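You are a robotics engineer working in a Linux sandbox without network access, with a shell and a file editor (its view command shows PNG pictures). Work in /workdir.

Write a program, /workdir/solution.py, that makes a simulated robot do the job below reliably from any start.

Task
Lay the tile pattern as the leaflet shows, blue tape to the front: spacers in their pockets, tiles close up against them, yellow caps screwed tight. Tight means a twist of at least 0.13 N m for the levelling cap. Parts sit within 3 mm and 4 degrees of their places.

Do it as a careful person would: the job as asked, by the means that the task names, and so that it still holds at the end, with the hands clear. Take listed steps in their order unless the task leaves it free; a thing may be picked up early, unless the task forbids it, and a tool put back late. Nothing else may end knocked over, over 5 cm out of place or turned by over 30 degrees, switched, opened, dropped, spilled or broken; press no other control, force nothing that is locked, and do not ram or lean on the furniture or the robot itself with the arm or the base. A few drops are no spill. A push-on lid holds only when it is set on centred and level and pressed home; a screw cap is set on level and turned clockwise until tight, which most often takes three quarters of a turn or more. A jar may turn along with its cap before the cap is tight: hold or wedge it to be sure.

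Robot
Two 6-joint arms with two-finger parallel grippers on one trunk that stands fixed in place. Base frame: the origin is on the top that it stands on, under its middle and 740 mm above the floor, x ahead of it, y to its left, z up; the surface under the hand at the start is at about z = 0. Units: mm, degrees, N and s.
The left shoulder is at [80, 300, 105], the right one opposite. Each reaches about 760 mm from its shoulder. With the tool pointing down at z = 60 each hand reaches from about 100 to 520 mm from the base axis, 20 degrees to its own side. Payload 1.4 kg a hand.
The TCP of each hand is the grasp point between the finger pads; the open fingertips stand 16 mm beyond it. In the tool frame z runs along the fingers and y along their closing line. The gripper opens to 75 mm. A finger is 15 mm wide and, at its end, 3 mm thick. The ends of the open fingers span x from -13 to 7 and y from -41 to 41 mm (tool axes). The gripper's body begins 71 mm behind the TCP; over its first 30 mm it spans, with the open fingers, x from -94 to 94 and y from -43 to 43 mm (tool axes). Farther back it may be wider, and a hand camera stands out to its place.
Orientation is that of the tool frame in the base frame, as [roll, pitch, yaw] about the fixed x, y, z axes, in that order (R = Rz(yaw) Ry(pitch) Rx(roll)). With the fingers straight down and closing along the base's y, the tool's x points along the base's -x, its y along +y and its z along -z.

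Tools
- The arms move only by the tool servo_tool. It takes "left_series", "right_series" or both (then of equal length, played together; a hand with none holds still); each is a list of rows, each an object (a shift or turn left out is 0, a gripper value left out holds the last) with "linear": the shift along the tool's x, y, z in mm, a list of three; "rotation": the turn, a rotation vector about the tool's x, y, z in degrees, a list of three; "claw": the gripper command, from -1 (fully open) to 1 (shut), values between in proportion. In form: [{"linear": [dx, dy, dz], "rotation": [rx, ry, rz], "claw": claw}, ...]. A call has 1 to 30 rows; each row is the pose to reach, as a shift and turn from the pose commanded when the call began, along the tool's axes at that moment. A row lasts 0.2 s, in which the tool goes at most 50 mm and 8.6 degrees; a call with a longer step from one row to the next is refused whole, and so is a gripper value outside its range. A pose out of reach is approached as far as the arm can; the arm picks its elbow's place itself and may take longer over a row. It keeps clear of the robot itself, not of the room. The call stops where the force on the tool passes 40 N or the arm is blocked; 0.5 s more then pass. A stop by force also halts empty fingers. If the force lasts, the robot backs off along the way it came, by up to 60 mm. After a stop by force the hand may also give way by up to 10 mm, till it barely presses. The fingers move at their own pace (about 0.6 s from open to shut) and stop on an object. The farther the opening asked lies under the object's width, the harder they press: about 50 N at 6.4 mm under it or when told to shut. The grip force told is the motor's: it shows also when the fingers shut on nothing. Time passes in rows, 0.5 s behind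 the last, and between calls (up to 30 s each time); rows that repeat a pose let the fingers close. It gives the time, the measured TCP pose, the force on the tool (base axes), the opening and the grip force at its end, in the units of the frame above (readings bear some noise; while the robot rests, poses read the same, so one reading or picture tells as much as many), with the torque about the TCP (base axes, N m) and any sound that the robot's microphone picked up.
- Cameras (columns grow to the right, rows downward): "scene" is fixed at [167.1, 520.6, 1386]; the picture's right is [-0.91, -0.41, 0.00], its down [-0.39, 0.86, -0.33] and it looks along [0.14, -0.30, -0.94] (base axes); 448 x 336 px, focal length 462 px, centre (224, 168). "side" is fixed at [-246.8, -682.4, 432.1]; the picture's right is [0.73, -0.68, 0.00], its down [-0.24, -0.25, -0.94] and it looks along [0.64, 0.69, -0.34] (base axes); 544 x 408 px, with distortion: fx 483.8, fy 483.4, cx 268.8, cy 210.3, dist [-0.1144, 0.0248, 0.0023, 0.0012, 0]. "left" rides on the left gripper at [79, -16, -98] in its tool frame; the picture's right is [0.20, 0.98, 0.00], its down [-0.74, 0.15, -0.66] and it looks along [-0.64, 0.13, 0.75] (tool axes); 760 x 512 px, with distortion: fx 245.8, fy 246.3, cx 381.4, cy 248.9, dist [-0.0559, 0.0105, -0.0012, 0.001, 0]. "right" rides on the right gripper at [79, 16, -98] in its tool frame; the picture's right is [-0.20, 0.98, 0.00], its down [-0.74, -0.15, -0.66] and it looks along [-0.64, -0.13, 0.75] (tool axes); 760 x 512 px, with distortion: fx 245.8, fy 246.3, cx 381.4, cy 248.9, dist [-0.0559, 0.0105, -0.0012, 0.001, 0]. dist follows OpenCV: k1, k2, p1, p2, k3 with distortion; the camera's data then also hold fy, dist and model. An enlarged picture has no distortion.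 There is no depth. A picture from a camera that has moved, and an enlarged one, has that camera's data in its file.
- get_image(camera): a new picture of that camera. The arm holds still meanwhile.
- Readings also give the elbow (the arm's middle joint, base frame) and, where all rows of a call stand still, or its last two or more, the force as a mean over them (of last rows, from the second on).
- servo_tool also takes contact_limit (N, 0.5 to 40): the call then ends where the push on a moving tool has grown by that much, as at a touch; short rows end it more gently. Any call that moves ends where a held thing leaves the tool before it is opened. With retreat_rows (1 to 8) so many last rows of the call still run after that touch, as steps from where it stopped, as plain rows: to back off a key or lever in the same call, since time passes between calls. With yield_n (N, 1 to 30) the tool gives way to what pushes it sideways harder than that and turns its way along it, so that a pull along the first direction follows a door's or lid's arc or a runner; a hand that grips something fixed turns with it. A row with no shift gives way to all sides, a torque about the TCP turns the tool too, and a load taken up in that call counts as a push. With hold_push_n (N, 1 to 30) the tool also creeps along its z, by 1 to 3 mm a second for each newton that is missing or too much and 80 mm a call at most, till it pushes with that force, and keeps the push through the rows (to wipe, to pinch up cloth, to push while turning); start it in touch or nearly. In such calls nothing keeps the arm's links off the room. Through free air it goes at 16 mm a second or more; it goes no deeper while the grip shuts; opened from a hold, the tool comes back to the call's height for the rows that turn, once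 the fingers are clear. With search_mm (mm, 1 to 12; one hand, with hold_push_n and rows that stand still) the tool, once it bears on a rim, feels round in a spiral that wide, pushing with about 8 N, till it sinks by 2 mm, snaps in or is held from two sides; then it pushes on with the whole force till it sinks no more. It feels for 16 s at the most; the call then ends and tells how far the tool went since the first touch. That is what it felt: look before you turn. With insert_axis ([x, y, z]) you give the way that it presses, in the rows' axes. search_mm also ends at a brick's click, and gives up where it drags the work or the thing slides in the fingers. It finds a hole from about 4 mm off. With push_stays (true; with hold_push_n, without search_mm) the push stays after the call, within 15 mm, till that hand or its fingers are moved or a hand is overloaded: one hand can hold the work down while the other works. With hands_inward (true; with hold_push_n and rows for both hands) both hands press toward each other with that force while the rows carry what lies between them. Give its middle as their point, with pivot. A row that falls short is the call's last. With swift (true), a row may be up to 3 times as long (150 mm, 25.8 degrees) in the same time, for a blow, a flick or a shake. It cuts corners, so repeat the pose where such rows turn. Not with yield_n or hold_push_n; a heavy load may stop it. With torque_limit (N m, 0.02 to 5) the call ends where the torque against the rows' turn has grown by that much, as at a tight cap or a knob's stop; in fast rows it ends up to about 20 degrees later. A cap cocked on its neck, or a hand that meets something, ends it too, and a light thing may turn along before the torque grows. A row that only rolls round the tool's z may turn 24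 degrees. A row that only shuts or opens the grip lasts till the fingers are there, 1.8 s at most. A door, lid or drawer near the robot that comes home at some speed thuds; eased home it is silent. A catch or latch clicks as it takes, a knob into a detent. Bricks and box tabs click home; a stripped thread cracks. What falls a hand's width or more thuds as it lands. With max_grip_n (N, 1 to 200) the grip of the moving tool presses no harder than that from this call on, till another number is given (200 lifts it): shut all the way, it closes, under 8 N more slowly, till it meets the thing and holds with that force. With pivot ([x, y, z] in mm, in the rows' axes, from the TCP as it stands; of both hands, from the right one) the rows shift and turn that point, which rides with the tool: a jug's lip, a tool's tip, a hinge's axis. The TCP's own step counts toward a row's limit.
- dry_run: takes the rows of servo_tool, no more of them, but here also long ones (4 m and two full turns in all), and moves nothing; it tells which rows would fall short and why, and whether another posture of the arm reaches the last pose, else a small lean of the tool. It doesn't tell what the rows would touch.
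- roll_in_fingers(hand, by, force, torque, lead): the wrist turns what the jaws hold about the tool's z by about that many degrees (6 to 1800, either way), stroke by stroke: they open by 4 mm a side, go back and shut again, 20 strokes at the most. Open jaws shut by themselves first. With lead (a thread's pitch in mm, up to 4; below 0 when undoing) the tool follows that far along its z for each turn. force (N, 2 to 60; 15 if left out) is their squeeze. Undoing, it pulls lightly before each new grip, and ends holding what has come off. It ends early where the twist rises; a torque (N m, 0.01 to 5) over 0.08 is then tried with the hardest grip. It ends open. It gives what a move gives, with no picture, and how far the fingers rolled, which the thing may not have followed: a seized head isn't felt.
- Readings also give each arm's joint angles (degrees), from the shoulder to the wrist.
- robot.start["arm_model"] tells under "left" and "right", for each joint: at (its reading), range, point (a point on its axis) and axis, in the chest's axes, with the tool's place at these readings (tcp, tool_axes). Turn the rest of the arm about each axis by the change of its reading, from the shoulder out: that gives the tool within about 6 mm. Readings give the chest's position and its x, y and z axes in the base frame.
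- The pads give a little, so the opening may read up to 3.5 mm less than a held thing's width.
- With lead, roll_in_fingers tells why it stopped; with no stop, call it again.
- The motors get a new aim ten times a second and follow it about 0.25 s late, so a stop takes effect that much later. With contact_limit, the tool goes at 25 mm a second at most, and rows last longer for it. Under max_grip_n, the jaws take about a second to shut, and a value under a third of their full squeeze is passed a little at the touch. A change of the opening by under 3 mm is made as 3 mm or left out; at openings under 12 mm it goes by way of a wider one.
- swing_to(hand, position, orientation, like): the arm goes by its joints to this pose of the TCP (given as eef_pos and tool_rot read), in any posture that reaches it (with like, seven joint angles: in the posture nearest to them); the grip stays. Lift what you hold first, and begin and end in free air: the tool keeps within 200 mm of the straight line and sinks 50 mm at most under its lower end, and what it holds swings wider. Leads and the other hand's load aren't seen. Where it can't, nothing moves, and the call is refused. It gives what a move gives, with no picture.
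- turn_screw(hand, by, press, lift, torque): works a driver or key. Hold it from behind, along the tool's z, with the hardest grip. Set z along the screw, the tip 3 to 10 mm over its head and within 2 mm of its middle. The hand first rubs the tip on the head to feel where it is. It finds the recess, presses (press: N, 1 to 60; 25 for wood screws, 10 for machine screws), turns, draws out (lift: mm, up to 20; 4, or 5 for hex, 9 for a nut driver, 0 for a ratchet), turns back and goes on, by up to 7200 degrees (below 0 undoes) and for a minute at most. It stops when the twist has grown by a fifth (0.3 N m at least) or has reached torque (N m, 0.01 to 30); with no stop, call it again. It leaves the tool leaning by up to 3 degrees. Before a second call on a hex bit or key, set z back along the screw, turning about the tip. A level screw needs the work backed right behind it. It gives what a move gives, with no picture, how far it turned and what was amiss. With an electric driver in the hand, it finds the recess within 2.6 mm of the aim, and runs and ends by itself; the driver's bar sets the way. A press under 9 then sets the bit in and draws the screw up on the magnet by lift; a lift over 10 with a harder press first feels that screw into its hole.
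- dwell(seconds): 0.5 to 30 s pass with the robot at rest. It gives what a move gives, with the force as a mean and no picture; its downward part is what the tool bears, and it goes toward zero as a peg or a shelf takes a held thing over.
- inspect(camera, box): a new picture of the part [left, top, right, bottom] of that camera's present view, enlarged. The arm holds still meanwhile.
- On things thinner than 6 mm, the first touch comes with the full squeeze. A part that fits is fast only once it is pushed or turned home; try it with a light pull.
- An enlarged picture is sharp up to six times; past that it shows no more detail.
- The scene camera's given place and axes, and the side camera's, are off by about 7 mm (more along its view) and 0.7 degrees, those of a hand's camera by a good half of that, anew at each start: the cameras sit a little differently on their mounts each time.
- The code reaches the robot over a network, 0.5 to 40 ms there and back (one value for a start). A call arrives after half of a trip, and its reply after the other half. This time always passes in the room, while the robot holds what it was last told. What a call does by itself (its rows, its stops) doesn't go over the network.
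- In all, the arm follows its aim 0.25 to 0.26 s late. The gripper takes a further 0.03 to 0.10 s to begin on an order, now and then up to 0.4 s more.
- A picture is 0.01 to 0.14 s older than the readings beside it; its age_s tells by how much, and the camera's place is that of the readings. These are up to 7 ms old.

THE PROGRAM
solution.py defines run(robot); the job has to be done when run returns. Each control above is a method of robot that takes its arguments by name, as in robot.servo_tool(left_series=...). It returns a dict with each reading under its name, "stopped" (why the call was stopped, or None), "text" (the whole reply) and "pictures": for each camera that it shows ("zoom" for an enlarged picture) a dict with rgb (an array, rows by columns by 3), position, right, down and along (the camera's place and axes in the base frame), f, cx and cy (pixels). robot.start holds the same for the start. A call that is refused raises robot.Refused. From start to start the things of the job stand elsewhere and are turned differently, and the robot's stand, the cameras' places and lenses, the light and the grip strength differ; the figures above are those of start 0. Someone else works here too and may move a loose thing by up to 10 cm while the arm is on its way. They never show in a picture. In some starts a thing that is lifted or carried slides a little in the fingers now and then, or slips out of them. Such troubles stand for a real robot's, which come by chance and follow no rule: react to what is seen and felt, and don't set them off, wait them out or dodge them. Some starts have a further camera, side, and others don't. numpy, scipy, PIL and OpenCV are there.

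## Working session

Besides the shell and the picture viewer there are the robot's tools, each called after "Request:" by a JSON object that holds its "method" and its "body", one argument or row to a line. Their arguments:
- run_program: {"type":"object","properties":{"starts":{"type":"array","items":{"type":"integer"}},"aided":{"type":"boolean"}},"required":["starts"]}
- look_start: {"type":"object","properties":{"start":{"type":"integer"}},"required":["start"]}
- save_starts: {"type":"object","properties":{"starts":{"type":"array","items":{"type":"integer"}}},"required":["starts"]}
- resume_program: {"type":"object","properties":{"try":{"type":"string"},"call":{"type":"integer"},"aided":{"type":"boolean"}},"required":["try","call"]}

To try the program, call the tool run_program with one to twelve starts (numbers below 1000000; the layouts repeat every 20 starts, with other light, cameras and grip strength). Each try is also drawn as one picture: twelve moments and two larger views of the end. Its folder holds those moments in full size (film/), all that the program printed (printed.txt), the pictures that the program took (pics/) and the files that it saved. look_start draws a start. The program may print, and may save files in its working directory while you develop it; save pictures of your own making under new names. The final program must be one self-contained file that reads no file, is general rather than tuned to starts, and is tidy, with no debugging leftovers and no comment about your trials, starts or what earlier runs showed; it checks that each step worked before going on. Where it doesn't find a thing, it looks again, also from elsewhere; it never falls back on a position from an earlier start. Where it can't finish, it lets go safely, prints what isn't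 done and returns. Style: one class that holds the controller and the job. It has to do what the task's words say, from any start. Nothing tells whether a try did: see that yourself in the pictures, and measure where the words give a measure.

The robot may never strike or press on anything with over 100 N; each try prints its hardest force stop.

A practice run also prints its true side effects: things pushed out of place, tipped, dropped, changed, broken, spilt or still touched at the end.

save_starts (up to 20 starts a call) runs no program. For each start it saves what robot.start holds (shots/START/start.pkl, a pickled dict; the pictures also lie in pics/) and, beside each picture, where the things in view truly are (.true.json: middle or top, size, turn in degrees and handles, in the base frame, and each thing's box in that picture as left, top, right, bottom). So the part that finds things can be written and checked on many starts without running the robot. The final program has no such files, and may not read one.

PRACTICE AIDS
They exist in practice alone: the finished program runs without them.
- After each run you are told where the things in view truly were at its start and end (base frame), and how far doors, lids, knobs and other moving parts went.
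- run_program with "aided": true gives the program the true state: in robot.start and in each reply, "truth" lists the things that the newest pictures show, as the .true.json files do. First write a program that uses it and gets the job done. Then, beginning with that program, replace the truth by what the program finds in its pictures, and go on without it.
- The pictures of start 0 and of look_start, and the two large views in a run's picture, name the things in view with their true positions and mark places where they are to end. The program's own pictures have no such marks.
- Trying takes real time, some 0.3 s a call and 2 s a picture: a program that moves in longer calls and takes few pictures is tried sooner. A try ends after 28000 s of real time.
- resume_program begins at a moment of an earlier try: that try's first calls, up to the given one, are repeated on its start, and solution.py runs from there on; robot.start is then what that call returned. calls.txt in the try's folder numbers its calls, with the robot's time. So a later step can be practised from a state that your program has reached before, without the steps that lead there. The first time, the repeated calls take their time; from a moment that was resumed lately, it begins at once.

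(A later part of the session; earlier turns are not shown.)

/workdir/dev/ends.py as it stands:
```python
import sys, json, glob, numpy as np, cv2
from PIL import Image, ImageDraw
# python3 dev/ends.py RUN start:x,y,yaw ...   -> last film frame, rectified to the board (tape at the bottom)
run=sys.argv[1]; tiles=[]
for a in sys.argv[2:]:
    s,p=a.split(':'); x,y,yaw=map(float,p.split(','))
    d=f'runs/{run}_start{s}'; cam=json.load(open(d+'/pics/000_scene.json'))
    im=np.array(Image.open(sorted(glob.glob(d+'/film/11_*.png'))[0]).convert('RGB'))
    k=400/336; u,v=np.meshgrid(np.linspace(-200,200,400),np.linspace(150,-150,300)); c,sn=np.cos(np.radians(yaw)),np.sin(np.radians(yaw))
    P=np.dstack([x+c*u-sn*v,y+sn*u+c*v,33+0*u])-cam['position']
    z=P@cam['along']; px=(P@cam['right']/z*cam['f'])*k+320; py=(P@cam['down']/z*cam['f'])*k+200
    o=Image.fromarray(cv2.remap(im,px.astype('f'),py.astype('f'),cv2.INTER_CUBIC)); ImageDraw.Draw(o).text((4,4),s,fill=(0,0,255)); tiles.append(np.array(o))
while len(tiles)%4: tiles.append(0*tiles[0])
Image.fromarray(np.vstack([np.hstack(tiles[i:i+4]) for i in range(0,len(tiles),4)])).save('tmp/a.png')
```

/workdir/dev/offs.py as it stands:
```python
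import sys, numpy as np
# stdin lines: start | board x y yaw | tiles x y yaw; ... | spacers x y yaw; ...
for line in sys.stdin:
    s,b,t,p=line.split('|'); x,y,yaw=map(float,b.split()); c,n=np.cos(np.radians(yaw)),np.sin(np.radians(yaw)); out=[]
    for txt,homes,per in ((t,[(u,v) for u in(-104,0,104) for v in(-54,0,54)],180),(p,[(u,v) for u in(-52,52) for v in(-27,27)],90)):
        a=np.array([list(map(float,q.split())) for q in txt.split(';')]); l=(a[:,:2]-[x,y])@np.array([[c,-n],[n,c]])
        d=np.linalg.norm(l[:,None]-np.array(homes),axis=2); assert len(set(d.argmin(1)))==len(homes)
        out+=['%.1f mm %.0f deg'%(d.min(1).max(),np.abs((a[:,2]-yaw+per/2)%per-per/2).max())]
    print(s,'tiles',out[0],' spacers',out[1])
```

Request:
{"method": "run_program", "body": {
  "starts": [700,703,704,705,706,707,708,716,723,728,736,739]
}}

```text
start 700: the program ran to its end; ended at 1318 s after 715 calls; force stops 0; side effects: none; picture: runs/038_start700/film.png
truly, at the start (base frame, mm): backer board middle [370.0, 40.0, 23.0], turned -90.0 degrees; glazed tile middle [370.0, 425.0, 23.0], turned -90.0 degrees; glazed tile middle [265.0, 295.0, 23.0], turned -90.0 degrees; glazed tile middle [370.0, -215.0, 23.0], turned -90.0 degrees; glazed tile middle [475.0, 295.0, 23.0], turned -90.0 degrees; glazed tile middle [475.0, -215.0, 23.0], turned -90.0 degrees; glazed tile middle [265.0, 425.0, 23.0], turned -90.0 degrees; glazed tile middle [265.0, -215.0, 23.0], turned -90.0 degrees; glazed tile middle [370.0, 295.0, 23.0], turned -90.0 degrees; glazed tile middle [475.0, 425.0, 23.0], turned -90.0 degrees; levelling spacer middle [250.0, -310.0, 32.0], turned -90.0 degrees; levelling spacer middle [330.0, -310.0, 32.0], turned -90.0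 degrees; levelling spacer middle [410.0, -310.0, 32.0], turned -90.0 degrees; levelling spacer middle [490.0, -310.0, 32.0], turned -90.0 degrees; levelling cap middle [250.0, -372.0, 24.0], turned -90.0 degrees; levelling cap middle [328.0, -390.0, 24.0], turned -78.0 degrees
truly, at the end (base frame, mm): backer board middle [370.0, 40.0, 23.0], turned -90.0 degrees; glazed tile middle [370.0, -64.0, 29.0], turned 90.0 degrees; glazed tile middle [424.0, 144.0, 29.0], turned 91.0 degrees; glazed tile middle [315.0, -64.0, 29.0], turned 90.0 degrees; glazed tile middle [370.0, 144.0, 29.0], turned 91.0 degrees; glazed tile middle [424.0, -64.0, 29.0], turned 90.0 degrees; glazed tile middle [425.0, 40.0, 29.0], turned 91.0 degrees; glazed tile middle [316.0, 41.0, 29.0], turned 90.0 degrees; glazed tile middle [316.0, 145.0, 29.0], turned 90.0 degrees; glazed tile middle [370.0, 39.0, 29.0], turned 90.0 degrees; levelling spacer middle [397.0, -12.0, 41.0], turned -91.0 degrees; levelling spacer middle [343.0, -12.0, 41.0], turned 180.0 degrees; levelling spacer middle [343.0, 92.0, 41.0], turned 179.0 degrees; levelling spacer middle [397.0, 92.0, 41.0], turned -91.0 degrees; levelling cap middle [397.0, -12.0, 46.0], turned -173.0 degrees; levelling cap middle [397.0, 92.0, 46.0], turned -168.0 degrees
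All parts are home and the caps are tight.

start 703: the program ran to its end; ended at 1451 s after 764 calls; force stops 0; side effects: none; picture: runs/038_start703/film.png
truly, at the start (base frame, mm): backer board middle [357.0, 119.0, 23.0], turned -89.0 degrees; glazed tile middle [352.0, 504.0, 23.0], turned -89.0 degrees; glazed tile middle [249.0, 373.0, 23.0], turned -89.0 degrees; glazed tile middle [359.0, -136.0, 23.0], turned -89.0 degrees; glazed tile middle [459.0, 375.0, 23.0], turned -89.0 degrees; glazed tile middle [464.0, -135.0, 23.0], turned -89.0 degrees; glazed tile middle [247.0, 503.0, 23.0], turned -89.0 degrees; glazed tile middle [254.0, -137.0, 23.0], turned -89.0 degrees; glazed tile middle [354.0, 374.0, 23.0], turned -89.0 degrees; glazed tile middle [457.0, 505.0, 23.0], turned -89.0 degrees; levelling spacer middle [240.0, -232.0, 32.0], turned -89.0 degrees; levelling spacer middle [330.0, -243.0, 32.0], turned 172.0 degrees; levelling spacer middle [400.0, -230.0, 32.0], turned -89.0 degrees; levelling spacer middle [493.0, -235.0, 32.0], turned -23.0 degrees; levelling cap middle [229.0, -306.0, 24.0], turned 138.0 degrees; levelling cap middle [321.0, -293.0, 24.0], turned -89.0 degrees
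truly, at the end (base frame, mm): backer board middle [357.0, 119.0, 23.0], turned -89.0 degrees; glazed tile middle [358.0, 15.0, 29.0], turned 91.0 degrees; glazed tile middle [410.0, 224.0, 29.0], turned 91.0 degrees; glazed tile middle [304.0, 14.0, 29.0], turned -89.0 degrees; glazed tile middle [355.0, 224.0, 29.0], turned 91.0 degrees; glazed tile middle [412.0, 15.0, 29.0], turned -89.0 degrees; glazed tile middle [412.0, 120.0, 29.0], turned 91.0 degrees; glazed tile middle [302.0, 119.0, 29.0], turned -89.0 degrees; glazed tile middle [302.0, 223.0, 29.0], turned 90.0 degrees; glazed tile middle [357.0, 120.0, 29.0], turned 91.0 degrees; levelling spacer middle [384.0, 67.0, 41.0], turned -91.0 degrees; levelling spacer middle [330.0, 67.0, 41.0], turned -92.0 degrees; levelling spacer middle [383.0, 172.0, 41.0], turned -180.0 degrees; levelling spacer middle [329.0, 171.0, 41.0], turned -90.0 degrees; levelling cap middle [330.0, 67.0, 46.0], turned 48.0 degrees; levelling cap middle [384.0, 67.0, 46.0], turned -176.0 degrees
Setback: the cap is not where it was
All parts are home and the caps are tight.

start 704: the program ran to its end; ended at 1341 s after 737 calls; force stops 0; side effects: none; picture: runs/038_start704/film.png
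truly, at the start (base frame, mm): backer board middle [320.0, 90.0, 23.0], turned -90.0 degrees; glazed tile middle [320.0, 475.0, 23.0], turned -90.0 degrees; glazed tile middle [215.0, 345.0, 23.0], turned -90.0 degrees; glazed tile middle [320.0, -165.0, 23.0], turned -90.0 degrees; glazed tile middle [425.0, 345.0, 23.0], turned -90.0 degrees; glazed tile middle [425.0, -165.0, 23.0], turned -90.0 degrees; glazed tile middle [215.0, 475.0, 23.0], turned -90.0 degrees; glazed tile middle [215.0, -165.0, 23.0], turned -90.0 degrees; glazed tile middle [320.0, 345.0, 23.0], turned -90.0 degrees; glazed tile middle [425.0, 475.0, 23.0], turned -90.0 degrees; levelling spacer middle [216.0, -261.0, 32.0], turned 22.0 degrees; levelling spacer middle [280.0, -260.0, 32.0], turned -90.0 degrees; levelling spacer middle [360.0, -260.0, 32.0], turned -90.0 degrees; levelling spacer middle [456.0, -260.0, 32.0], turned 170.0 degrees; levelling cap middle [200.0, -322.0, 24.0], turned -90.0 degrees; levelling cap middle [280.0, -322.0, 24.0], turned -90.0 degrees
truly, at the end (base frame, mm): backer board middle [320.0, 90.0, 23.0], turned -90.0 degrees; glazed tile middle [320.0, -14.0, 29.0], turned 91.0 degrees; glazed tile middle [375.0, 194.0, 29.0], turned 90.0 degrees; glazed tile middle [266.0, -14.0, 29.0], turned 90.0 degrees; glazed tile middle [320.0, 194.0, 29.0], turned 91.0 degrees; glazed tile middle [374.0, -15.0, 29.0], turned 90.0 degrees; glazed tile middle [375.0, 89.0, 29.0], turned 91.0 degrees; glazed tile middle [266.0, 90.0, 29.0], turned -90.0 degrees; glazed tile middle [267.0, 194.0, 29.0], turned 90.0 degrees; glazed tile middle [321.0, 89.0, 29.0], turned 90.0 degrees; levelling spacer middle [347.0, 38.0, 41.0], turned -90.0 degrees; levelling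 spacer middle [348.0, 142.0, 41.0], turned -90.0 degrees; levelling spacer middle [293.0, 38.0, 41.0], turned 179.0 degrees; levelling spacer middle [293.0, 142.0, 41.0], turned 178.0 degrees; levelling cap middle [347.0, 38.0, 46.0], turned -175.0 degrees; levelling cap middle [348.0, 142.0, 46.0], turned -172.0 degrees
Setback: stopped in row 5 (right hand): the held thing left the tool; the commanded pose is now the measured one
All parts are home and the caps are tight.

start 705: the program ran to its end; ended at 1461 s after 775 calls; force stops 0; side effects: none; picture: runs/038_start705/film.png
truly, at the start (base frame, mm): backer board middle [370.0, 40.0, 23.0], turned -90.0 degrees; glazed tile middle [370.0, 425.0, 23.0], turned -90.0 degrees; glazed tile middle [265.0, 295.0, 23.0], turned -90.0 degrees; glazed tile middle [370.0, -215.0, 23.0], turned -90.0 degrees; glazed tile middle [475.0, 295.0, 23.0], turned -90.0 degrees; glazed tile middle [475.0, -215.0, 23.0], turned -90.0 degrees; glazed tile middle [265.0, 425.0, 23.0], turned -90.0 degrees; glazed tile middle [265.0, -215.0, 23.0], turned -90.0 degrees; glazed tile middle [370.0, 295.0, 23.0], turned -90.0 degrees; glazed tile middle [475.0, 425.0, 23.0], turned -90.0 degrees; levelling spacer middle [250.0, -310.0, 32.0], turned -90.0 degrees; levelling spacer middle [330.0, -310.0, 32.0], turned -90.0 degrees; levelling spacer middle [410.0, -310.0, 32.0], turned -90.0 degrees; levelling spacer middle [490.0, -310.0, 32.0], turned -90.0 degrees; levelling cap middle [235.0, -391.0, 24.0], turned -148.0 degrees; levelling cap middle [330.0, -372.0, 24.0], turned -90.0 degrees
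truly, at the end (base frame, mm): backer board middle [370.0, 40.0, 23.0], turned -90.0 degrees; glazed tile middle [316.0, 144.0, 29.0], turned 90.0 degrees; glazed tile middle [425.0, 144.0, 29.0], turned 90.0 degrees; glazed tile middle [316.0, -64.0, 29.0], turned 90.0 degrees; glazed tile middle [371.0, 144.0, 29.0], turned 90.0 degrees; glazed tile middle [424.0, -65.0, 29.0], turned 90.0 degrees; glazed tile middle [428.0, 40.0, 29.0], turned 92.0 degrees; glazed tile middle [315.0, 40.0, 29.0], turned 90.0 degrees; glazed tile middle [370.0, -64.0, 29.0], turned 90.0 degrees; glazed tile middle [370.0, 39.0, 29.0], turned 90.0 degrees; levelling spacer middle [397.0, -12.0, 41.0], turned 179.0 degrees; levelling spacer middle [343.0, -12.0, 41.0], turned 178.0 degrees; levelling spacer middle [343.0, 92.0, 41.0], turned 178.0 degrees; levelling spacer middle [397.0, 92.0, 41.0], turned -90.0 degrees; levelling cap middle [397.0, -12.0, 46.0], turned 144.0 degrees; levelling cap middle [343.0, -12.0, 46.0], turned -171.0 degrees
All parts are home and the caps are tight.

start 706: the program ran to its end; ended at 1274 s after 679 calls; force stops 0; side effects: none; picture: runs/038_start706/film.png
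truly, at the start (base frame, mm): backer board middle [370.0, 40.0, 23.0], turned -90.0 degrees; glazed tile middle [370.0, 425.0, 23.0], turned -90.0 degrees; glazed tile middle [265.0, 295.0, 23.0], turned -90.0 degrees; glazed tile middle [370.0, -215.0, 23.0], turned -90.0 degrees; glazed tile middle [475.0, 295.0, 23.0], turned -90.0 degrees; glazed tile middle [475.0, -215.0, 23.0], turned -90.0 degrees; glazed tile middle [265.0, 425.0, 23.0], turned -90.0 degrees; glazed tile middle [265.0, -215.0, 23.0], turned -90.0 degrees; glazed tile middle [370.0, 295.0, 23.0], turned -90.0 degrees; glazed tile middle [475.0, 425.0, 23.0], turned -90.0 degrees; levelling spacer middle [250.0, -310.0, 32.0], turned -90.0 degrees; levelling spacer middle [331.0, -296.0, 32.0], turned 140.0 degrees; levelling spacer middle [398.0, -297.0, 32.0], turned -126.0 degrees; levelling spacer middle [490.0, -310.0, 32.0], turned -90.0 degrees; levelling cap middle [250.0, -372.0, 24.0], turned -90.0 degrees; levelling cap middle [330.0, -372.0, 24.0], turned -90.0 degrees
truly, at the end (base frame, mm): backer board middle [370.0, 40.0, 23.0], turned -90.0 degrees; glazed tile middle [370.0, -64.0, 29.0], turned 91.0 degrees; glazed tile middle [426.0, 144.0, 29.0], turned 90.0 degrees; glazed tile middle [316.0, -64.0, 29.0], turned 90.0 degrees; glazed tile middle [371.0, 144.0, 29.0], turned 90.0 degrees; glazed tile middle [424.0, -65.0, 29.0], turned 90.0 degrees; glazed tile middle [425.0, 39.0, 29.0], turned 90.0 degrees; glazed tile middle [316.0, 40.0, 29.0], turned 90.0 degrees; glazed tile middle [317.0, 145.0, 29.0], turned 90.0 degrees; glazed tile middle [370.0, 40.0, 29.0], turned 90.0 degrees; levelling spacer middle [343.0, -12.0, 41.0], turned 178.0 degrees;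 levelling spacer middle [397.0, -12.0, 41.0], turned 89.0 degrees; levelling spacer middle [343.0, 92.0, 41.0], turned 88.0 degrees; levelling spacer middle [397.0, 92.0, 41.0], turned -92.0 degrees; levelling cap middle [397.0, -12.0, 46.0], turned -52.0 degrees; levelling cap middle [343.0, -12.0, 46.0], turned -173.0 degrees
All parts are home and the caps are tight.

start 707: the program ran to its end; ended at 1381 s after 738 calls; force stops 0; side effects: none; picture: runs/038_start707/film.png
truly, at the start (base frame, mm): backer board middle [370.0, 40.0, 23.0], turned -90.0 degrees; glazed tile middle [370.0, 425.0, 23.0], turned -90.0 degrees; glazed tile middle [265.0, 295.0, 23.0], turned -90.0 degrees; glazed tile middle [370.0, -215.0, 23.0], turned -90.0 degrees; glazed tile middle [475.0, 295.0, 23.0], turned -90.0 degrees; glazed tile middle [475.0, -215.0, 23.0], turned -90.0 degrees; glazed tile middle [265.0, 425.0, 23.0], turned -90.0 degrees; glazed tile middle [265.0, -215.0, 23.0], turned -90.0 degrees; glazed tile middle [370.0, 295.0, 23.0], turned -90.0 degrees; glazed tile middle [475.0, 425.0, 23.0], turned -90.0 degrees; levelling spacer middle [250.0, -310.0, 32.0], turned -90.0 degrees; levelling spacer middle [330.0, -310.0, 32.0], turned -90.0 degrees; levelling spacer middle [410.0, -310.0, 32.0], turned -90.0 degrees; levelling spacer middle [509.0, -315.0, 32.0], turned 74.0 degrees; levelling cap middle [250.0, -372.0, 24.0], turned -90.0 degrees; levelling cap middle [313.0, -371.0, 24.0], turned -135.0 degrees
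truly, at the end (base frame, mm): backer board middle [370.0, 40.0, 23.0], turned -90.0 degrees; glazed tile middle [370.0, -64.0, 29.0], turned 91.0 degrees; glazed tile middle [425.0, 144.0, 29.0], turned 90.0 degrees; glazed tile middle [316.0, -64.0, 29.0], turned 91.0 degrees; glazed tile middle [371.0, 144.0, 29.0], turned 90.0 degrees; glazed tile middle [424.0, -64.0, 29.0], turned 91.0 degrees; glazed tile middle [316.0, 144.0, 29.0], turned 90.0 degrees; glazed tile middle [316.0, 40.0, 29.0], turned 90.0 degrees; glazed tile middle [425.0, 40.0, 29.0], turned 90.0 degrees; glazed tile middle [370.0, 39.0, 29.0], turned 90.0 degrees; levelling spacer middle [343.0, -12.0, 41.0], turned 178.0 degrees; levelling spacer middle [397.0, -12.0, 41.0], turned -1.0 degrees; levelling spacer middle [343.0, 92.0, 41.0], turned 178.0 degrees; levelling spacer middle [398.0, 92.0, 41.0], turned 90.0 degrees; levelling cap middle [343.0, -12.0, 46.0], turned -170.0 degrees; levelling cap middle [397.0, -12.0, 46.0], turned 160.0 degrees
All parts are home and the caps are tight.

start 708: the program ran to its end; ended at 1343 s after 726 calls; force stops 0; side effects: none; picture: runs/038_start708/film.png
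truly, at the start (base frame, mm): backer board middle [320.0, 90.0, 23.0], turned -90.0 degrees; glazed tile middle [320.0, 475.0, 23.0], turned -90.0 degrees; glazed tile middle [215.0, 345.0, 23.0], turned -90.0 degrees; glazed tile middle [320.0, -165.0, 23.0], turned -90.0 degrees; glazed tile middle [425.0, 345.0, 23.0], turned -90.0 degrees; glazed tile middle [425.0, -165.0, 23.0], turned -90.0 degrees; glazed tile middle [215.0, 475.0, 23.0], turned -90.0 degrees; glazed tile middle [215.0, -165.0, 23.0], turned -90.0 degrees; glazed tile middle [320.0, 345.0, 23.0], turned -90.0 degrees; glazed tile middle [425.0, 475.0, 23.0], turned -90.0 degrees; levelling spacer middle [200.0, -260.0, 32.0], turned -90.0 degrees; levelling spacer middle [280.0, -260.0, 32.0], turned -90.0 degrees; levelling spacer middle [360.0, -260.0, 32.0], turned -90.0 degrees; levelling spacer middle [440.0, -260.0, 32.0], turned -90.0 degrees; levelling cap middle [200.0, -322.0, 24.0], turned -90.0 degrees; levelling cap middle [261.0, -313.0, 24.0], turned 31.0 degrees
truly, at the end (base frame, mm): backer board middle [320.0, 90.0, 23.0], turned -90.0 degrees; glazed tile middle [319.0, -15.0, 29.0], turned 90.0 degrees; glazed tile middle [374.0, 194.0, 29.0], turned 90.0 degrees; glazed tile middle [266.0, -14.0, 29.0], turned 90.0 degrees; glazed tile middle [320.0, 194.0, 29.0], turned 91.0 degrees; glazed tile middle [374.0, -15.0, 29.0], turned 90.0 degrees; glazed tile middle [375.0, 90.0, 29.0], turned 90.0 degrees; glazed tile middle [266.0, 90.0, 29.0], turned -90.0 degrees; glazed tile middle [266.0, 194.0, 29.0], turned 90.0 degrees; glazed tile middle [320.0, 89.0, 29.0], turned 90.0 degrees; levelling spacer middle [347.0, 38.0, 41.0], turned -1.0 degrees; levelling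 spacer middle [347.0, 142.0, 41.0], turned 180.0 degrees; levelling spacer middle [293.0, 38.0, 41.0], turned 179.0 degrees; levelling spacer middle [293.0, 142.0, 41.0], turned -92.0 degrees; levelling cap middle [347.0, 38.0, 46.0], turned 143.0 degrees; levelling cap middle [293.0, 38.0, 46.0], turned -55.0 degrees
All parts are home and the caps are tight.

start 716: the program ran to its end; ended at 1618 s after 826 calls; force stops 0; side effects: none; picture: runs/038_start716/film.png
truly, at the start (base frame, mm): backer board middle [340.0, 33.0, 23.0], turned 96.0 degrees; glazed tile middle [370.0, 425.0, 23.0], turned -90.0 degrees; glazed tile middle [265.0, 295.0, 23.0], turned -90.0 degrees; glazed tile middle [370.0, -215.0, 23.0], turned -90.0 degrees; glazed tile middle [475.0, 295.0, 23.0], turned -90.0 degrees; glazed tile middle [475.0, -215.0, 23.0], turned -90.0 degrees; glazed tile middle [265.0, 425.0, 23.0], turned -90.0 degrees; glazed tile middle [265.0, -215.0, 23.0], turned -90.0 degrees; glazed tile middle [370.0, 295.0, 23.0], turned -90.0 degrees; glazed tile middle [475.0, 425.0, 23.0], turned -90.0 degrees; levelling spacer middle [250.0, -310.0, 32.0], turned -90.0 degrees; levelling spacer middle [330.0, -310.0, 32.0], turned -90.0 degrees; levelling spacer middle [410.0, -310.0, 32.0], turned -90.0 degrees; levelling spacer middle [510.0, -319.0, 32.0], turned -96.0 degrees; levelling cap middle [250.0, -372.0, 24.0], turned -90.0 degrees; levelling cap middle [330.0, -372.0, 24.0], turned -90.0 degrees
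truly, at the end (base frame, mm): backer board middle [340.0, 33.0, 23.0], turned 96.0 degrees; glazed tile middle [329.0, 137.0, 29.0], turned -84.0 degrees; glazed tile middle [396.0, 38.0, 29.0], turned -84.0 degrees; glazed tile middle [340.0, 33.0, 29.0], turned 97.0 degrees; glazed tile middle [298.0, -77.0, 29.0], turned -83.0 degrees; glazed tile middle [275.0, 131.0, 29.0], turned -84.0 degrees; glazed tile middle [406.0, -65.0, 29.0], turned 97.0 degrees; glazed tile middle [352.0, -71.0, 29.0], turned -83.0 degrees; glazed tile middle [286.0, 27.0, 29.0], turned -84.0 degrees; glazed tile middle [383.0, 143.0, 29.0], turned -84.0 degrees; levelling spacer middle [308.0, 82.0, 41.0], turned 5.0 degrees; levelling spacer middle [319.0, -22.0, 41.0], turned 5.0 degrees; levelling spacer middle [373.0, -16.0, 41.0], turned 5.0 degrees; levelling spacer middle [361.0, 88.0, 41.0], turned -176.0 degrees; levelling cap middle [308.0, 82.0, 46.0], turned 15.0 degrees; levelling cap middle [361.0, 88.0, 46.0], turned 5.0 degrees
Setback: stopped in row 5 (right hand): the held thing left the tool; the commanded pose is now the measured one
Setback: the tile is not home
Setback: the tile is not home
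Setback: the tile is not home
Setback: the tile is not home
Setback: stopped in row 16 (left hand): the held thing left the tool; the commanded pose is now the measured one
All parts are home and the caps are tight.

start 723: the program ran to its end; ended at 1408 s after 734 calls; force stops 0; side effects: none; picture: runs/038_start723/film.png
truly, at the start (base frame, mm): backer board middle [357.0, 119.0, 23.0], turned -89.0 degrees; glazed tile middle [352.0, 504.0, 23.0], turned -89.0 degrees; glazed tile middle [249.0, 373.0, 23.0], turned -89.0 degrees; glazed tile middle [359.0, -136.0, 23.0], turned -89.0 degrees; glazed tile middle [459.0, 375.0, 23.0], turned -89.0 degrees; glazed tile middle [464.0, -135.0, 23.0], turned -89.0 degrees; glazed tile middle [247.0, 503.0, 23.0], turned -89.0 degrees; glazed tile middle [254.0, -137.0, 23.0], turned -89.0 degrees; glazed tile middle [354.0, 374.0, 23.0], turned -89.0 degrees; glazed tile middle [457.0, 505.0, 23.0], turned -89.0 degrees; levelling spacer middle [240.0, -232.0, 32.0], turned -89.0 degrees; levelling spacer middle [330.0, -243.0, 32.0], turned 172.0 degrees; levelling spacer middle [400.0, -230.0, 32.0], turned -89.0 degrees; levelling spacer middle [493.0, -235.0, 32.0], turned -23.0 degrees; levelling cap middle [229.0, -306.0, 24.0], turned 138.0 degrees; levelling cap middle [321.0, -293.0, 24.0], turned -89.0 degrees
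truly, at the end (base frame, mm): backer board middle [357.0, 119.0, 23.0], turned -89.0 degrees; glazed tile middle [412.0, 119.0, 29.0], turned 90.0 degrees; glazed tile middle [409.0, 224.0, 29.0], turned 91.0 degrees; glazed tile middle [304.0, 15.0, 29.0], turned -89.0 degrees; glazed tile middle [355.0, 224.0, 29.0], turned 91.0 degrees; glazed tile middle [411.0, 15.0, 29.0], turned -90.0 degrees; glazed tile middle [358.0, 15.0, 29.0], turned 92.0 degrees; glazed tile middle [302.0, 119.0, 29.0], turned -89.0 degrees; glazed tile middle [301.0, 223.0, 29.0], turned 91.0 degrees; glazed tile middle [356.0, 120.0, 29.0], turned 91.0 degrees; levelling spacer middle [384.0, 67.0, 41.0], turned -2.0 degrees; levelling spacer middle [383.0, 172.0, 41.0], turned 89.0 degrees; levelling spacer middle [330.0, 67.0, 41.0], turned -1.0 degrees; levelling spacer middle [329.0, 171.0, 41.0], turned -90.0 degrees; levelling cap middle [384.0, 67.0, 46.0], turned -123.0 degrees; levelling cap middle [330.0, 67.0, 46.0], turned 22.0 degrees
All parts are home and the caps are tight.

start 728: the program ran to its end; ended at 1392 s after 745 calls; force stops 0; side effects: none; picture: runs/038_start728/film.png
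truly, at the start (base frame, mm): backer board middle [320.0, 90.0, 23.0], turned -90.0 degrees; glazed tile middle [320.0, 475.0, 23.0], turned -90.0 degrees; glazed tile middle [215.0, 345.0, 23.0], turned -90.0 degrees; glazed tile middle [320.0, -165.0, 23.0], turned -90.0 degrees; glazed tile middle [425.0, 345.0, 23.0], turned -90.0 degrees; glazed tile middle [425.0, -165.0, 23.0], turned -90.0 degrees; glazed tile middle [215.0, 475.0, 23.0], turned -90.0 degrees; glazed tile middle [215.0, -165.0, 23.0], turned -90.0 degrees; glazed tile middle [320.0, 345.0, 23.0], turned -90.0 degrees; glazed tile middle [425.0, 475.0, 23.0], turned -90.0 degrees; levelling spacer middle [200.0, -260.0, 32.0], turned -90.0 degrees; levelling spacer middle [280.0, -260.0, 32.0], turned -90.0 degrees; levelling spacer middle [360.0, -260.0, 32.0], turned -90.0 degrees; levelling spacer middle [440.0, -260.0, 32.0], turned -90.0 degrees; levelling cap middle [200.0, -322.0, 24.0], turned -90.0 degrees; levelling cap middle [261.0, -313.0, 24.0], turned 31.0 degrees
truly, at the end (base frame, mm): backer board middle [320.0, 90.0, 23.0], turned -90.0 degrees; glazed tile middle [319.0, -15.0, 29.0], turned 90.0 degrees; glazed tile middle [374.0, 194.0, 29.0], turned 91.0 degrees; glazed tile middle [266.0, -14.0, 29.0], turned -90.0 degrees; glazed tile middle [321.0, 194.0, 29.0], turned 90.0 degrees; glazed tile middle [374.0, -15.0, 29.0], turned -90.0 degrees; glazed tile middle [375.0, 90.0, 29.0], turned 90.0 degrees; glazed tile middle [266.0, 90.0, 29.0], turned -90.0 degrees; glazed tile middle [266.0, 194.0, 29.0], turned 90.0 degrees; glazed tile middle [320.0, 89.0, 29.0], turned 90.0 degrees; levelling spacer middle [347.0, 38.0, 41.0], turned -1.0 degrees; levelling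 spacer middle [347.0, 142.0, 41.0], turned 178.0 degrees; levelling spacer middle [293.0, 38.0, 41.0], turned 179.0 degrees; levelling spacer middle [293.0, 142.0, 41.0], turned 0.0 degrees; levelling cap middle [347.0, 38.0, 46.0], turned 110.0 degrees; levelling cap middle [293.0, 38.0, 46.0], turned -61.0 degrees
Setback: the spacer is not where it was
Setback: stopped in row 6 (right hand): the held thing left the tool; the commanded pose is now the measured one
All parts are home and the caps are tight.

start 736: the program ran to its end; ended at 1283 s after 698 calls; force stops 0; side effects: none; picture: runs/038_start736/film.png
truly, at the start (base frame, mm): backer board middle [340.0, 33.0, 23.0], turned 96.0 degrees; glazed tile middle [370.0, 425.0, 23.0], turned -90.0 degrees; glazed tile middle [265.0, 295.0, 23.0], turned -90.0 degrees; glazed tile middle [370.0, -215.0, 23.0], turned -90.0 degrees; glazed tile middle [475.0, 295.0, 23.0], turned -90.0 degrees; glazed tile middle [475.0, -215.0, 23.0], turned -90.0 degrees; glazed tile middle [265.0, 425.0, 23.0], turned -90.0 degrees; glazed tile middle [265.0, -215.0, 23.0], turned -90.0 degrees; glazed tile middle [370.0, 295.0, 23.0], turned -90.0 degrees; glazed tile middle [475.0, 425.0, 23.0], turned -90.0 degrees; levelling spacer middle [250.0, -310.0, 32.0], turned -90.0 degrees; levelling spacer middle [330.0, -310.0, 32.0], turned -90.0 degrees; levelling spacer middle [410.0, -310.0, 32.0], turned -90.0 degrees; levelling spacer middle [510.0, -319.0, 32.0], turned -96.0 degrees; levelling cap middle [250.0, -372.0, 24.0], turned -90.0 degrees; levelling cap middle [330.0, -372.0, 24.0], turned -90.0 degrees
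truly, at the end (base frame, mm): backer board middle [340.0, 33.0, 23.0], turned 96.0 degrees; glazed tile middle [329.0, 137.0, 29.0], turned -84.0 degrees; glazed tile middle [395.0, 38.0, 29.0], turned -84.0 degrees; glazed tile middle [340.0, 32.0, 29.0], turned -83.0 degrees; glazed tile middle [298.0, -77.0, 29.0], turned -83.0 degrees; glazed tile middle [275.0, 131.0, 29.0], turned -84.0 degrees; glazed tile middle [405.0, -65.0, 29.0], turned 96.0 degrees; glazed tile middle [351.0, -71.0, 29.0], turned -84.0 degrees; glazed tile middle [286.0, 27.0, 29.0], turned -84.0 degrees; glazed tile middle [383.0, 142.0, 29.0], turned -84.0 degrees; levelling spacer middle [308.0, 82.0, 41.0], turned 4.0 degrees; levelling spacer middle [319.0, -22.0, 41.0], turned 6.0 degrees; levelling spacer middle [373.0, -16.0, 41.0], turned 6.0 degrees; levelling spacer middle [361.0, 88.0, 41.0], turned 95.0 degrees; levelling cap middle [308.0, 82.0, 46.0], turned 11.0 degrees; levelling cap middle [361.0, 88.0, 46.0], turned 8.0 degrees
Setback: stopped in row 4 (left hand): the held thing left the tool; the commanded pose is now the measured one
Setback: stopped in row 12 (left hand): the held thing left the tool; the commanded pose is now the measured one
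All parts are home and the caps are tight.

start 739: the program ran to its end; ended at 1379 s after 730 calls; force stops 0; side effects: none; picture: runs/038_start739/film.png
truly, at the start (base frame, mm): backer board middle [320.0, 40.0, 23.0], turned -90.0 degrees; glazed tile middle [320.0, 425.0, 23.0], turned -90.0 degrees; glazed tile middle [215.0, 295.0, 23.0], turned -90.0 degrees; glazed tile middle [320.0, -215.0, 23.0], turned -90.0 degrees; glazed tile middle [425.0, 295.0, 23.0], turned -90.0 degrees; glazed tile middle [425.0, -215.0, 23.0], turned -90.0 degrees; glazed tile middle [215.0, 425.0, 23.0], turned -90.0 degrees; glazed tile middle [215.0, -215.0, 23.0], turned -90.0 degrees; glazed tile middle [320.0, 295.0, 23.0], turned -90.0 degrees; glazed tile middle [425.0, 425.0, 23.0], turned -90.0 degrees; levelling spacer middle [200.0, -310.0, 32.0], turned -90.0 degrees; levelling spacer middle [280.0, -310.0, 32.0], turned -90.0 degrees; levelling spacer middle [360.0, -310.0, 32.0], turned -90.0 degrees; levelling spacer middle [440.0, -310.0, 32.0], turned -90.0 degrees; levelling cap middle [200.0, -372.0, 24.0], turned -90.0 degrees; levelling cap middle [261.0, -377.0, 24.0], turned 5.0 degrees
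truly, at the end (base frame, mm): backer board middle [320.0, 40.0, 23.0], turned -90.0 degrees; glazed tile middle [320.0, -64.0, 29.0], turned 90.0 degrees; glazed tile middle [377.0, 144.0, 29.0], turned 91.0 degrees; glazed tile middle [266.0, -64.0, 29.0], turned 90.0 degrees; glazed tile middle [322.0, 144.0, 29.0], turned 89.0 degrees; glazed tile middle [375.0, -65.0, 29.0], turned 90.0 degrees; glazed tile middle [375.0, 39.0, 29.0], turned 90.0 degrees; glazed tile middle [265.0, 40.0, 29.0], turned 89.0 degrees; glazed tile middle [266.0, 144.0, 29.0], turned 90.0 degrees; glazed tile middle [320.0, 39.0, 29.0], turned 90.0 degrees; levelling spacer middle [347.0, -12.0, 41.0], turned 179.0 degrees; levelling spacer middle [293.0, -12.0, 41.0], turned 179.0 degrees; levelling spacer middle [293.0, 92.0, 41.0], turned -91.0 degrees; levelling spacer middle [348.0, 92.0, 41.0], turned -92.0 degrees; levelling cap middle [347.0, -12.0, 46.0], turned -37.0 degrees; levelling cap middle [293.0, -12.0, 46.0], turned -78.0 degrees
Setback: the cap is not where it was
All parts are home and the caps are tight.
```

```bash
cd /workdir
python3 dev/ends.py 038 700:370,40,-90 703:357,119,-89 704:320,90,-90 705:370,40,-90 706:370,40,-90 707:370,40,-90 708:320,90,-90 716:340,33,96 723:357,119,-89 728:320,90,-90 736:340,33,96 739:320,40,-90
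python3 dev/offs.py <<'EOF'
700|370 40 -90|370 -64 90;424 144 91;315 -64 90;370 144 91;424 -64 90;425 40 91;316 41 90;316 145 90;370 39 90|397 -12 -91;343 -12 180;343 92 179;397 92 -91
703|357 119 -89|358 15 91;410 224 91;304 14 -89;355 224 91;412 15 -89;412 120 91;302 119 -89;302 223 90;357 120 91|384 67 -91;330 67 -92;383 172 -180;329 171 -90
704|320 90 -90|320 -14 91;375 194 90;266 -14 90;320 194 91;374 -15 90;375 89 91;266 90 -90;267 194 90;321 89 90|347 38 -90;348 142 -90;293 38 179;293 142 178
705|370 40 -90|316 144 90;425 144 90;316 -64 90;371 144 90;424 -65 90;428 40 92;315 40 90;370 -64 90;370 39 90|397 -12 179;343 -12 178;343 92 178;397 92 -90
706|370 40 -90|370 -64 91;426 144 90;316 -64 90;371 144 90;424 -65 90;425 39 90;316 40 90;317 145 90;370 40 90|343 -12 178;397 -12 89;343 92 88;397 92 -92
707|370 40 -90|370 -64 91;425 144 90;316 -64 91;371 144 90;424 -64 91;316 144 90;316 40 90;425 40 90;370 39 90|343 -12 178;397 -12 -1;343 92 178;398 92 90
708|320 90 -90|319 -15 90;374 194 90;266 -14 90;320 194 91;374 -15 90;375 90 90;266 90 -90;266 194 90;320 89 90|347 38 -1;347 142 180;293 38 179;293 142 -92
716|340 33 96|329 137 -84;396 38 -84;340 33 97;298 -77 -83;275 131 -84;406 -65 97;352 -71 -83;286 27 -84;383 143 -84|308 82 5;319 -22 5;373 -16 5;361 88 -176
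723|357 119 -89|412 119 90;409 224 91;304 15 -89;355 224 91;411 15 -90;358 15 92;302 119 -89;301 223 91;356 120 91|384 67 -2;383 172 89;330 67 -1;329 171 -90
728|320 90 -90|319 -15 90;374 194 91;266 -14 -90;321 194 90;374 -15 -90;375 90 90;266 90 -90;266 194 90;320 89 90|347 38 -1;347 142 178;293 38 179;293 142 0
736|340 33 96|329 137 -84;395 38 -84;340 32 -83;298 -77 -83;275 131 -84;405 -65 96;351 -71 -84;286 27 -84;383 142 -84|308 82 4;319 -22 6;373 -16 6;361 88 95
739|320 40 -90|320 -64 90;377 144 91;266 -64 90;322 144 89;375 -65 90;375 39 90;265 40 89;266 144 90;320 39 90|347 -12 179;293 -12 179;293 92 -91;348 92 -92
EOF
cat dev/seq.py; head -5 runs/038_start705/calls.txt | cut -c1-400; ls runs/038_start705/pics | wc -l
```

```text
700 tiles 1.0 mm 1 deg  spacers 0.0 mm 1 deg
703 tiles 1.4 mm 1 deg  spacers 1.0 mm 3 deg
704 tiles 1.4 mm 1 deg  spacers 1.0 mm 2 deg
705 tiles 4.0 mm 2 deg  spacers 0.0 mm 2 deg
706 tiles 2.0 mm 1 deg  spacers 0.0 mm 2 deg
707 tiles 1.0 mm 1 deg  spacers 1.0 mm 2 deg
708 tiles 1.4 mm 1 deg  spacers 0.0 mm 2 deg
716 tiles 2.4 mm 1 deg  spacers 0.7 mm 2 deg
723 tiles 2.0 mm 1 deg  spacers 1.0 mm 3 deg
728 tiles 1.4 mm 1 deg  spacers 0.0 mm 2 deg
736 tiles 1.4 mm 1 deg  spacers 0.7 mm 2 deg
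739 tiles 3.0 mm 1 deg  spacers 1.0 mm 2 deg
import sys, json, glob, os, numpy as np
# python3 dev/seq.py RUN [from to] : pictures in order with the point of the z=24 plane that their middle shows
d='runs/'+sys.argv[1]; a,b=(int(sys.argv[2]),int(sys.argv[3])) if len(sys.argv)>2 else (0,9999)
rows=[l.split() for l in open(d+'/calls.txt')]; calls=[r for r in rows if r[3]!='servo_tool']
files=[f for f in sorted(glob.glob(d+'/pics/*.png'),key=lambda f:int(os.path.basename(f).split('_')[0])) if not os.path.basename(f).startswith('000')]
out=[]; last=0
for f,r in zip(files,calls):
    n=int(r[0]); gap=n-last-1; last=n
    if not a<=n<=b: continue
    c=json.load(open(f[:-3]+'json')); name=os.path.basename(f)[:-4]
    if 'zoom' in name:
        from PIL import Image; w,h=Image.open(f).size
        ray=np.array(c['along'])+np.array(c['right'])*(w/2-c['cx'])/c['f']+np.array(c['down'])*(h/2-c['cy'])/c['f']; p=np.array(c['position']); q=p+ray*(24-p[2])/ray[2]
        out.append('%s%s(%d,%d)'%('.'*gap,name.replace('_zoom','z'),q[0],q[1]))
    else: out.append('%s%s'%('.'*gap,name.replace('_left','L').replace('_right','R')))
print(len(files),len(calls)); print(' '.join(out))
1 2.2 s servo_tool
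2 4.3 s servo_tool
3 4.3 s get_image
4 8.2 s servo_tool
5 8.2 s get_image
428
```

View /workdir/tmp/a.png

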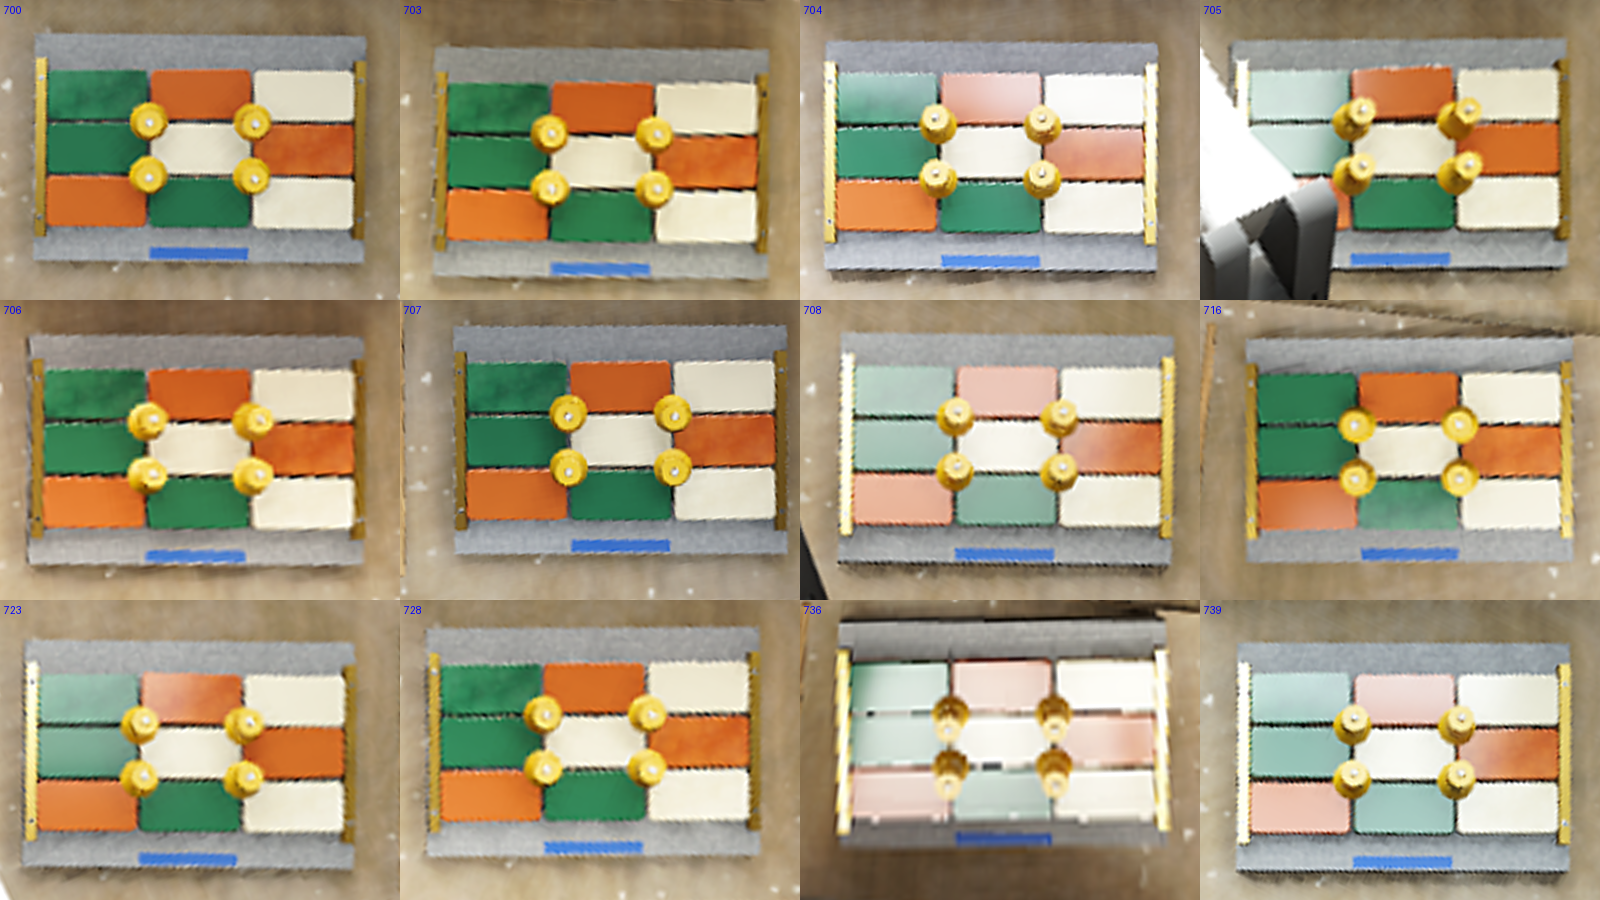

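```bash
cd /workdir; python3 dev/seq.py 038_start705 300 800; echo; python3 dev/seq.py 038_start739 180 800; cat dev/mont.py
```

```text
210 210
....341L 342z(317,150) ....348L 349z(321,152) ....354L 355z(320,151) ..358z(368,-196) ....364R 365z(320,-69) .367R 368z(313,-77) ......375R 376z(311,-81) .....382R 383z(313,-88) ....389R 390z(315,-87) ..393z(263,-196) ....398R 399z(322,36) .401R 402z(316,26) ....408R 409z(312,24) .....415R 416z(314,19) .....422R 423z(313,16) .426z(481,-379) .....432R 433z(326,17) ....438R 439z(327,25) ..442z(324,42) ...447L 448z(424,109) .....454L 455z(413,100) .457L 458z(410,109) .....464z(413,112) ....470z(413,112) ....475z(413,111) .....481z(412,109) ....486z(411,108) ....492z(412,108) ....497z(411,107) ....502z(410,106) ..................522L 523z(410,101) ..526z(322,-367) ....531R 532z(362,-40) .......540R 541z(355,-31) ..545R 546z(327,-7) .....552z(324,-4) ....557z(324,-4) ....562z(325,-4) ....568z(325,-6) .....574z(325,-7) ....579z(326,-8) ....584z(326,-9) ....589z(327,-9) ........................615R 616z(331,-8) ..619z(244,-394) .....625R 626z(369,-1) ........636R 637z(380,-12) .639R 640z(377,-5) .....646z(374,0) ....651z(373,0) ....656z(374,-2) ....662z(374,-2) ......669z(375,-4) ........678z(375,-5) ....683z(377,-6) ....688z(377,-6) ....694z(377,-8) ...................714R 715z(383,-4) ..718z(417,-373) ....723R 724z(391,98) ........733R 734z(373,93) ..738L 739z(357,102) .......747z(362,106) ....752z(359,104) .....758z(360,104) ....763z(359,103) ....769z(358,102) ....774z(358,102) ....779z(357,101) ....784z(357,101) ..........................................828L 829z(358,96)

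203 203
........217L 218z(325,-42) ..222z(418,399) ....227L 228z(332,45) ......236L 237z(327,61) ..240z(209,265) ....246L 247z(388,152) .249L 250z(387,159) .....256L 257z(382,163) ......265L 266z(374,162) ..269z(412,-189) ....275R 276z(392,-67) .278R 279z(390,-80) ......287R 288z(389,-82) ......295R 296z(378,-85) ....301R 302z(376,-84) ..306z(211,395) .....312L 313z(391,46) .315L 316z(389,57) .......325L 326z(385,59) ......333L 334z(374,55) ..338z(313,267) ....343L 344z(272,151) .346L 347z(269,161) .....353L 354z(266,164) .....361L 362z(268,167) ..365z(307,-188) ....371R 372z(276,-71) .374R 375z(274,-79) .....381R 382z(271,-83) ....387R 388z(274,-82) ....393R 394z(276,-83) ..398z(200,-187) ....403R 404z(279,35) .406R 407z(276,22) .....413R 414z(273,18) ....420R 421z(276,19) .423z(251,-377) ...427R 428z(302,-37) .....434R 435z(297,-24) ..439R 440z(284,-4) .......448z(285,-4) ....453z(285,-3) .....460z(287,-5) ....465z(287,-6) ....470z(288,-6) ....475z(288,-7) ....481z(289,-8) ....486z(289,-8) .................504R 505z(290,-9) ..509z(199,-353) ...513R 514z(348,-39) .....520R 521z(345,-27) ..524R 525z(340,1) .....532z(341,3) ....537z(341,2) ....542z(342,2) ....547z(343,1) ....552z(343,0) .....559z(344,0) ....564z(345,-1) ....569z(344,-1) .....................591R 592z(349,-8) .595z(350,-370) ..598R .600R 601z(269,-329) .603z(275,-321) ....608R 609z(300,61) ........618R 619z(297,72) ..623L 624z(296,102) .......632z(297,104) .....638z(297,103) ....643z(297,102) ....649z(297,102) .....655z(296,101) ....660z(296,100) .....666z(295,99) ....671z(294,100) ....................693L 694z(295,98) ..697z(436,-360) ....702R 703z(368,120) .......711R 712z(363,103) ..715L 716z(347,103) .....723z(349,107) .....729z(350,106) ....734z(349,106) ....739z(349,105) ....744z(348,104) ....749z(349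,103) ....755z(348,103) ....760z(347,103) .....................782L 783z(354,95)
import sys,cv2,numpy as np
def mont(ims,cols,out='tmp/a.png',w=None):
    ims=[cv2.imread(i) if isinstance(i,str) else i for i in ims]
    ims=[cv2.cvtColor(i,cv2.COLOR_GRAY2BGR) if i.ndim==2 else i for i in ims]
    W=w or max(i.shape[1] for i in ims)
    ims=[cv2.resize(i,(W,int(round(i.shape[0]*W/i.shape[1]))),interpolation=cv2.INTER_AREA if i.shape[1]>W else cv2.INTER_CUBIC) for i in ims]
    H=max(i.shape[0] for i in ims)
    ims=[cv2.copyMakeBorder(i,0,H-i.shape[0],0,0,cv2.BORDER_CONSTANT) for i in ims]
    while len(ims)%cols: ims.append(np.zeros_like(ims[0]))
    cv2.imwrite(out,np.vstack([np.hstack(ims[r:r+cols]) for r in range(0,len(ims),cols)]))
if __name__=='__main__':
    mont(sys.argv[3:],int(sys.argv[1]),w=int(sys.argv[2]) or None)
```

```bash
cd /workdir; python3 dev/seq.py 038_start705 170 345; P=runs/038_start705/pics; ls $P | sed -n 1,8p
```

```text
210 210
.....206L 207z(375,45) ..210z(260,276) .....217L 218z(439,133) .220L 221z(435,146) .....228L 229z(434,149) ......236L 237z(422,151) .....244L 245z(421,150) ..248z(472,-199) ....254R 255z(439,-64) .257R 258z(430,-75) .....264R 265z(429,-81) .......274R 275z(416,-75) ....280R 281z(415,-76) .....287R 288z(413,-76) ..292z(260,403) ....297L 298z(440,29) .300L 301z(439,40) .....308L 309z(434,46) ......316L 317z(418,46) ....322L 323z(418,48) ..327z(366,406) ....332L 333z(318,134) .335L 336z(318,144) ....341L 342z(317,150) ....348L 349z(321,152) ....354L 355z(320,151) ..358z(368,-196) ....364R 365z(320,-69) .367R 368z(313,-77) ......375R 376z(311,-81) .....382R 383z(313,-88)
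000_left.json
000_left.png
000_right.json
000_right.png
000_scene.json
000_scene.png
000_side.json
000_side.png
```

```bash
cd /workdir; P=runs/038_start705/pics; python3 dev/mont.py 3 620 $P/309_zoom.png $P/317_zoom.png $P/323_zoom.png $P/322_left.png $P/447_left.png $P/522_left.png $P/615_right.png $P/714_right.png $P/828_left.png
```

```text
(no output)
```

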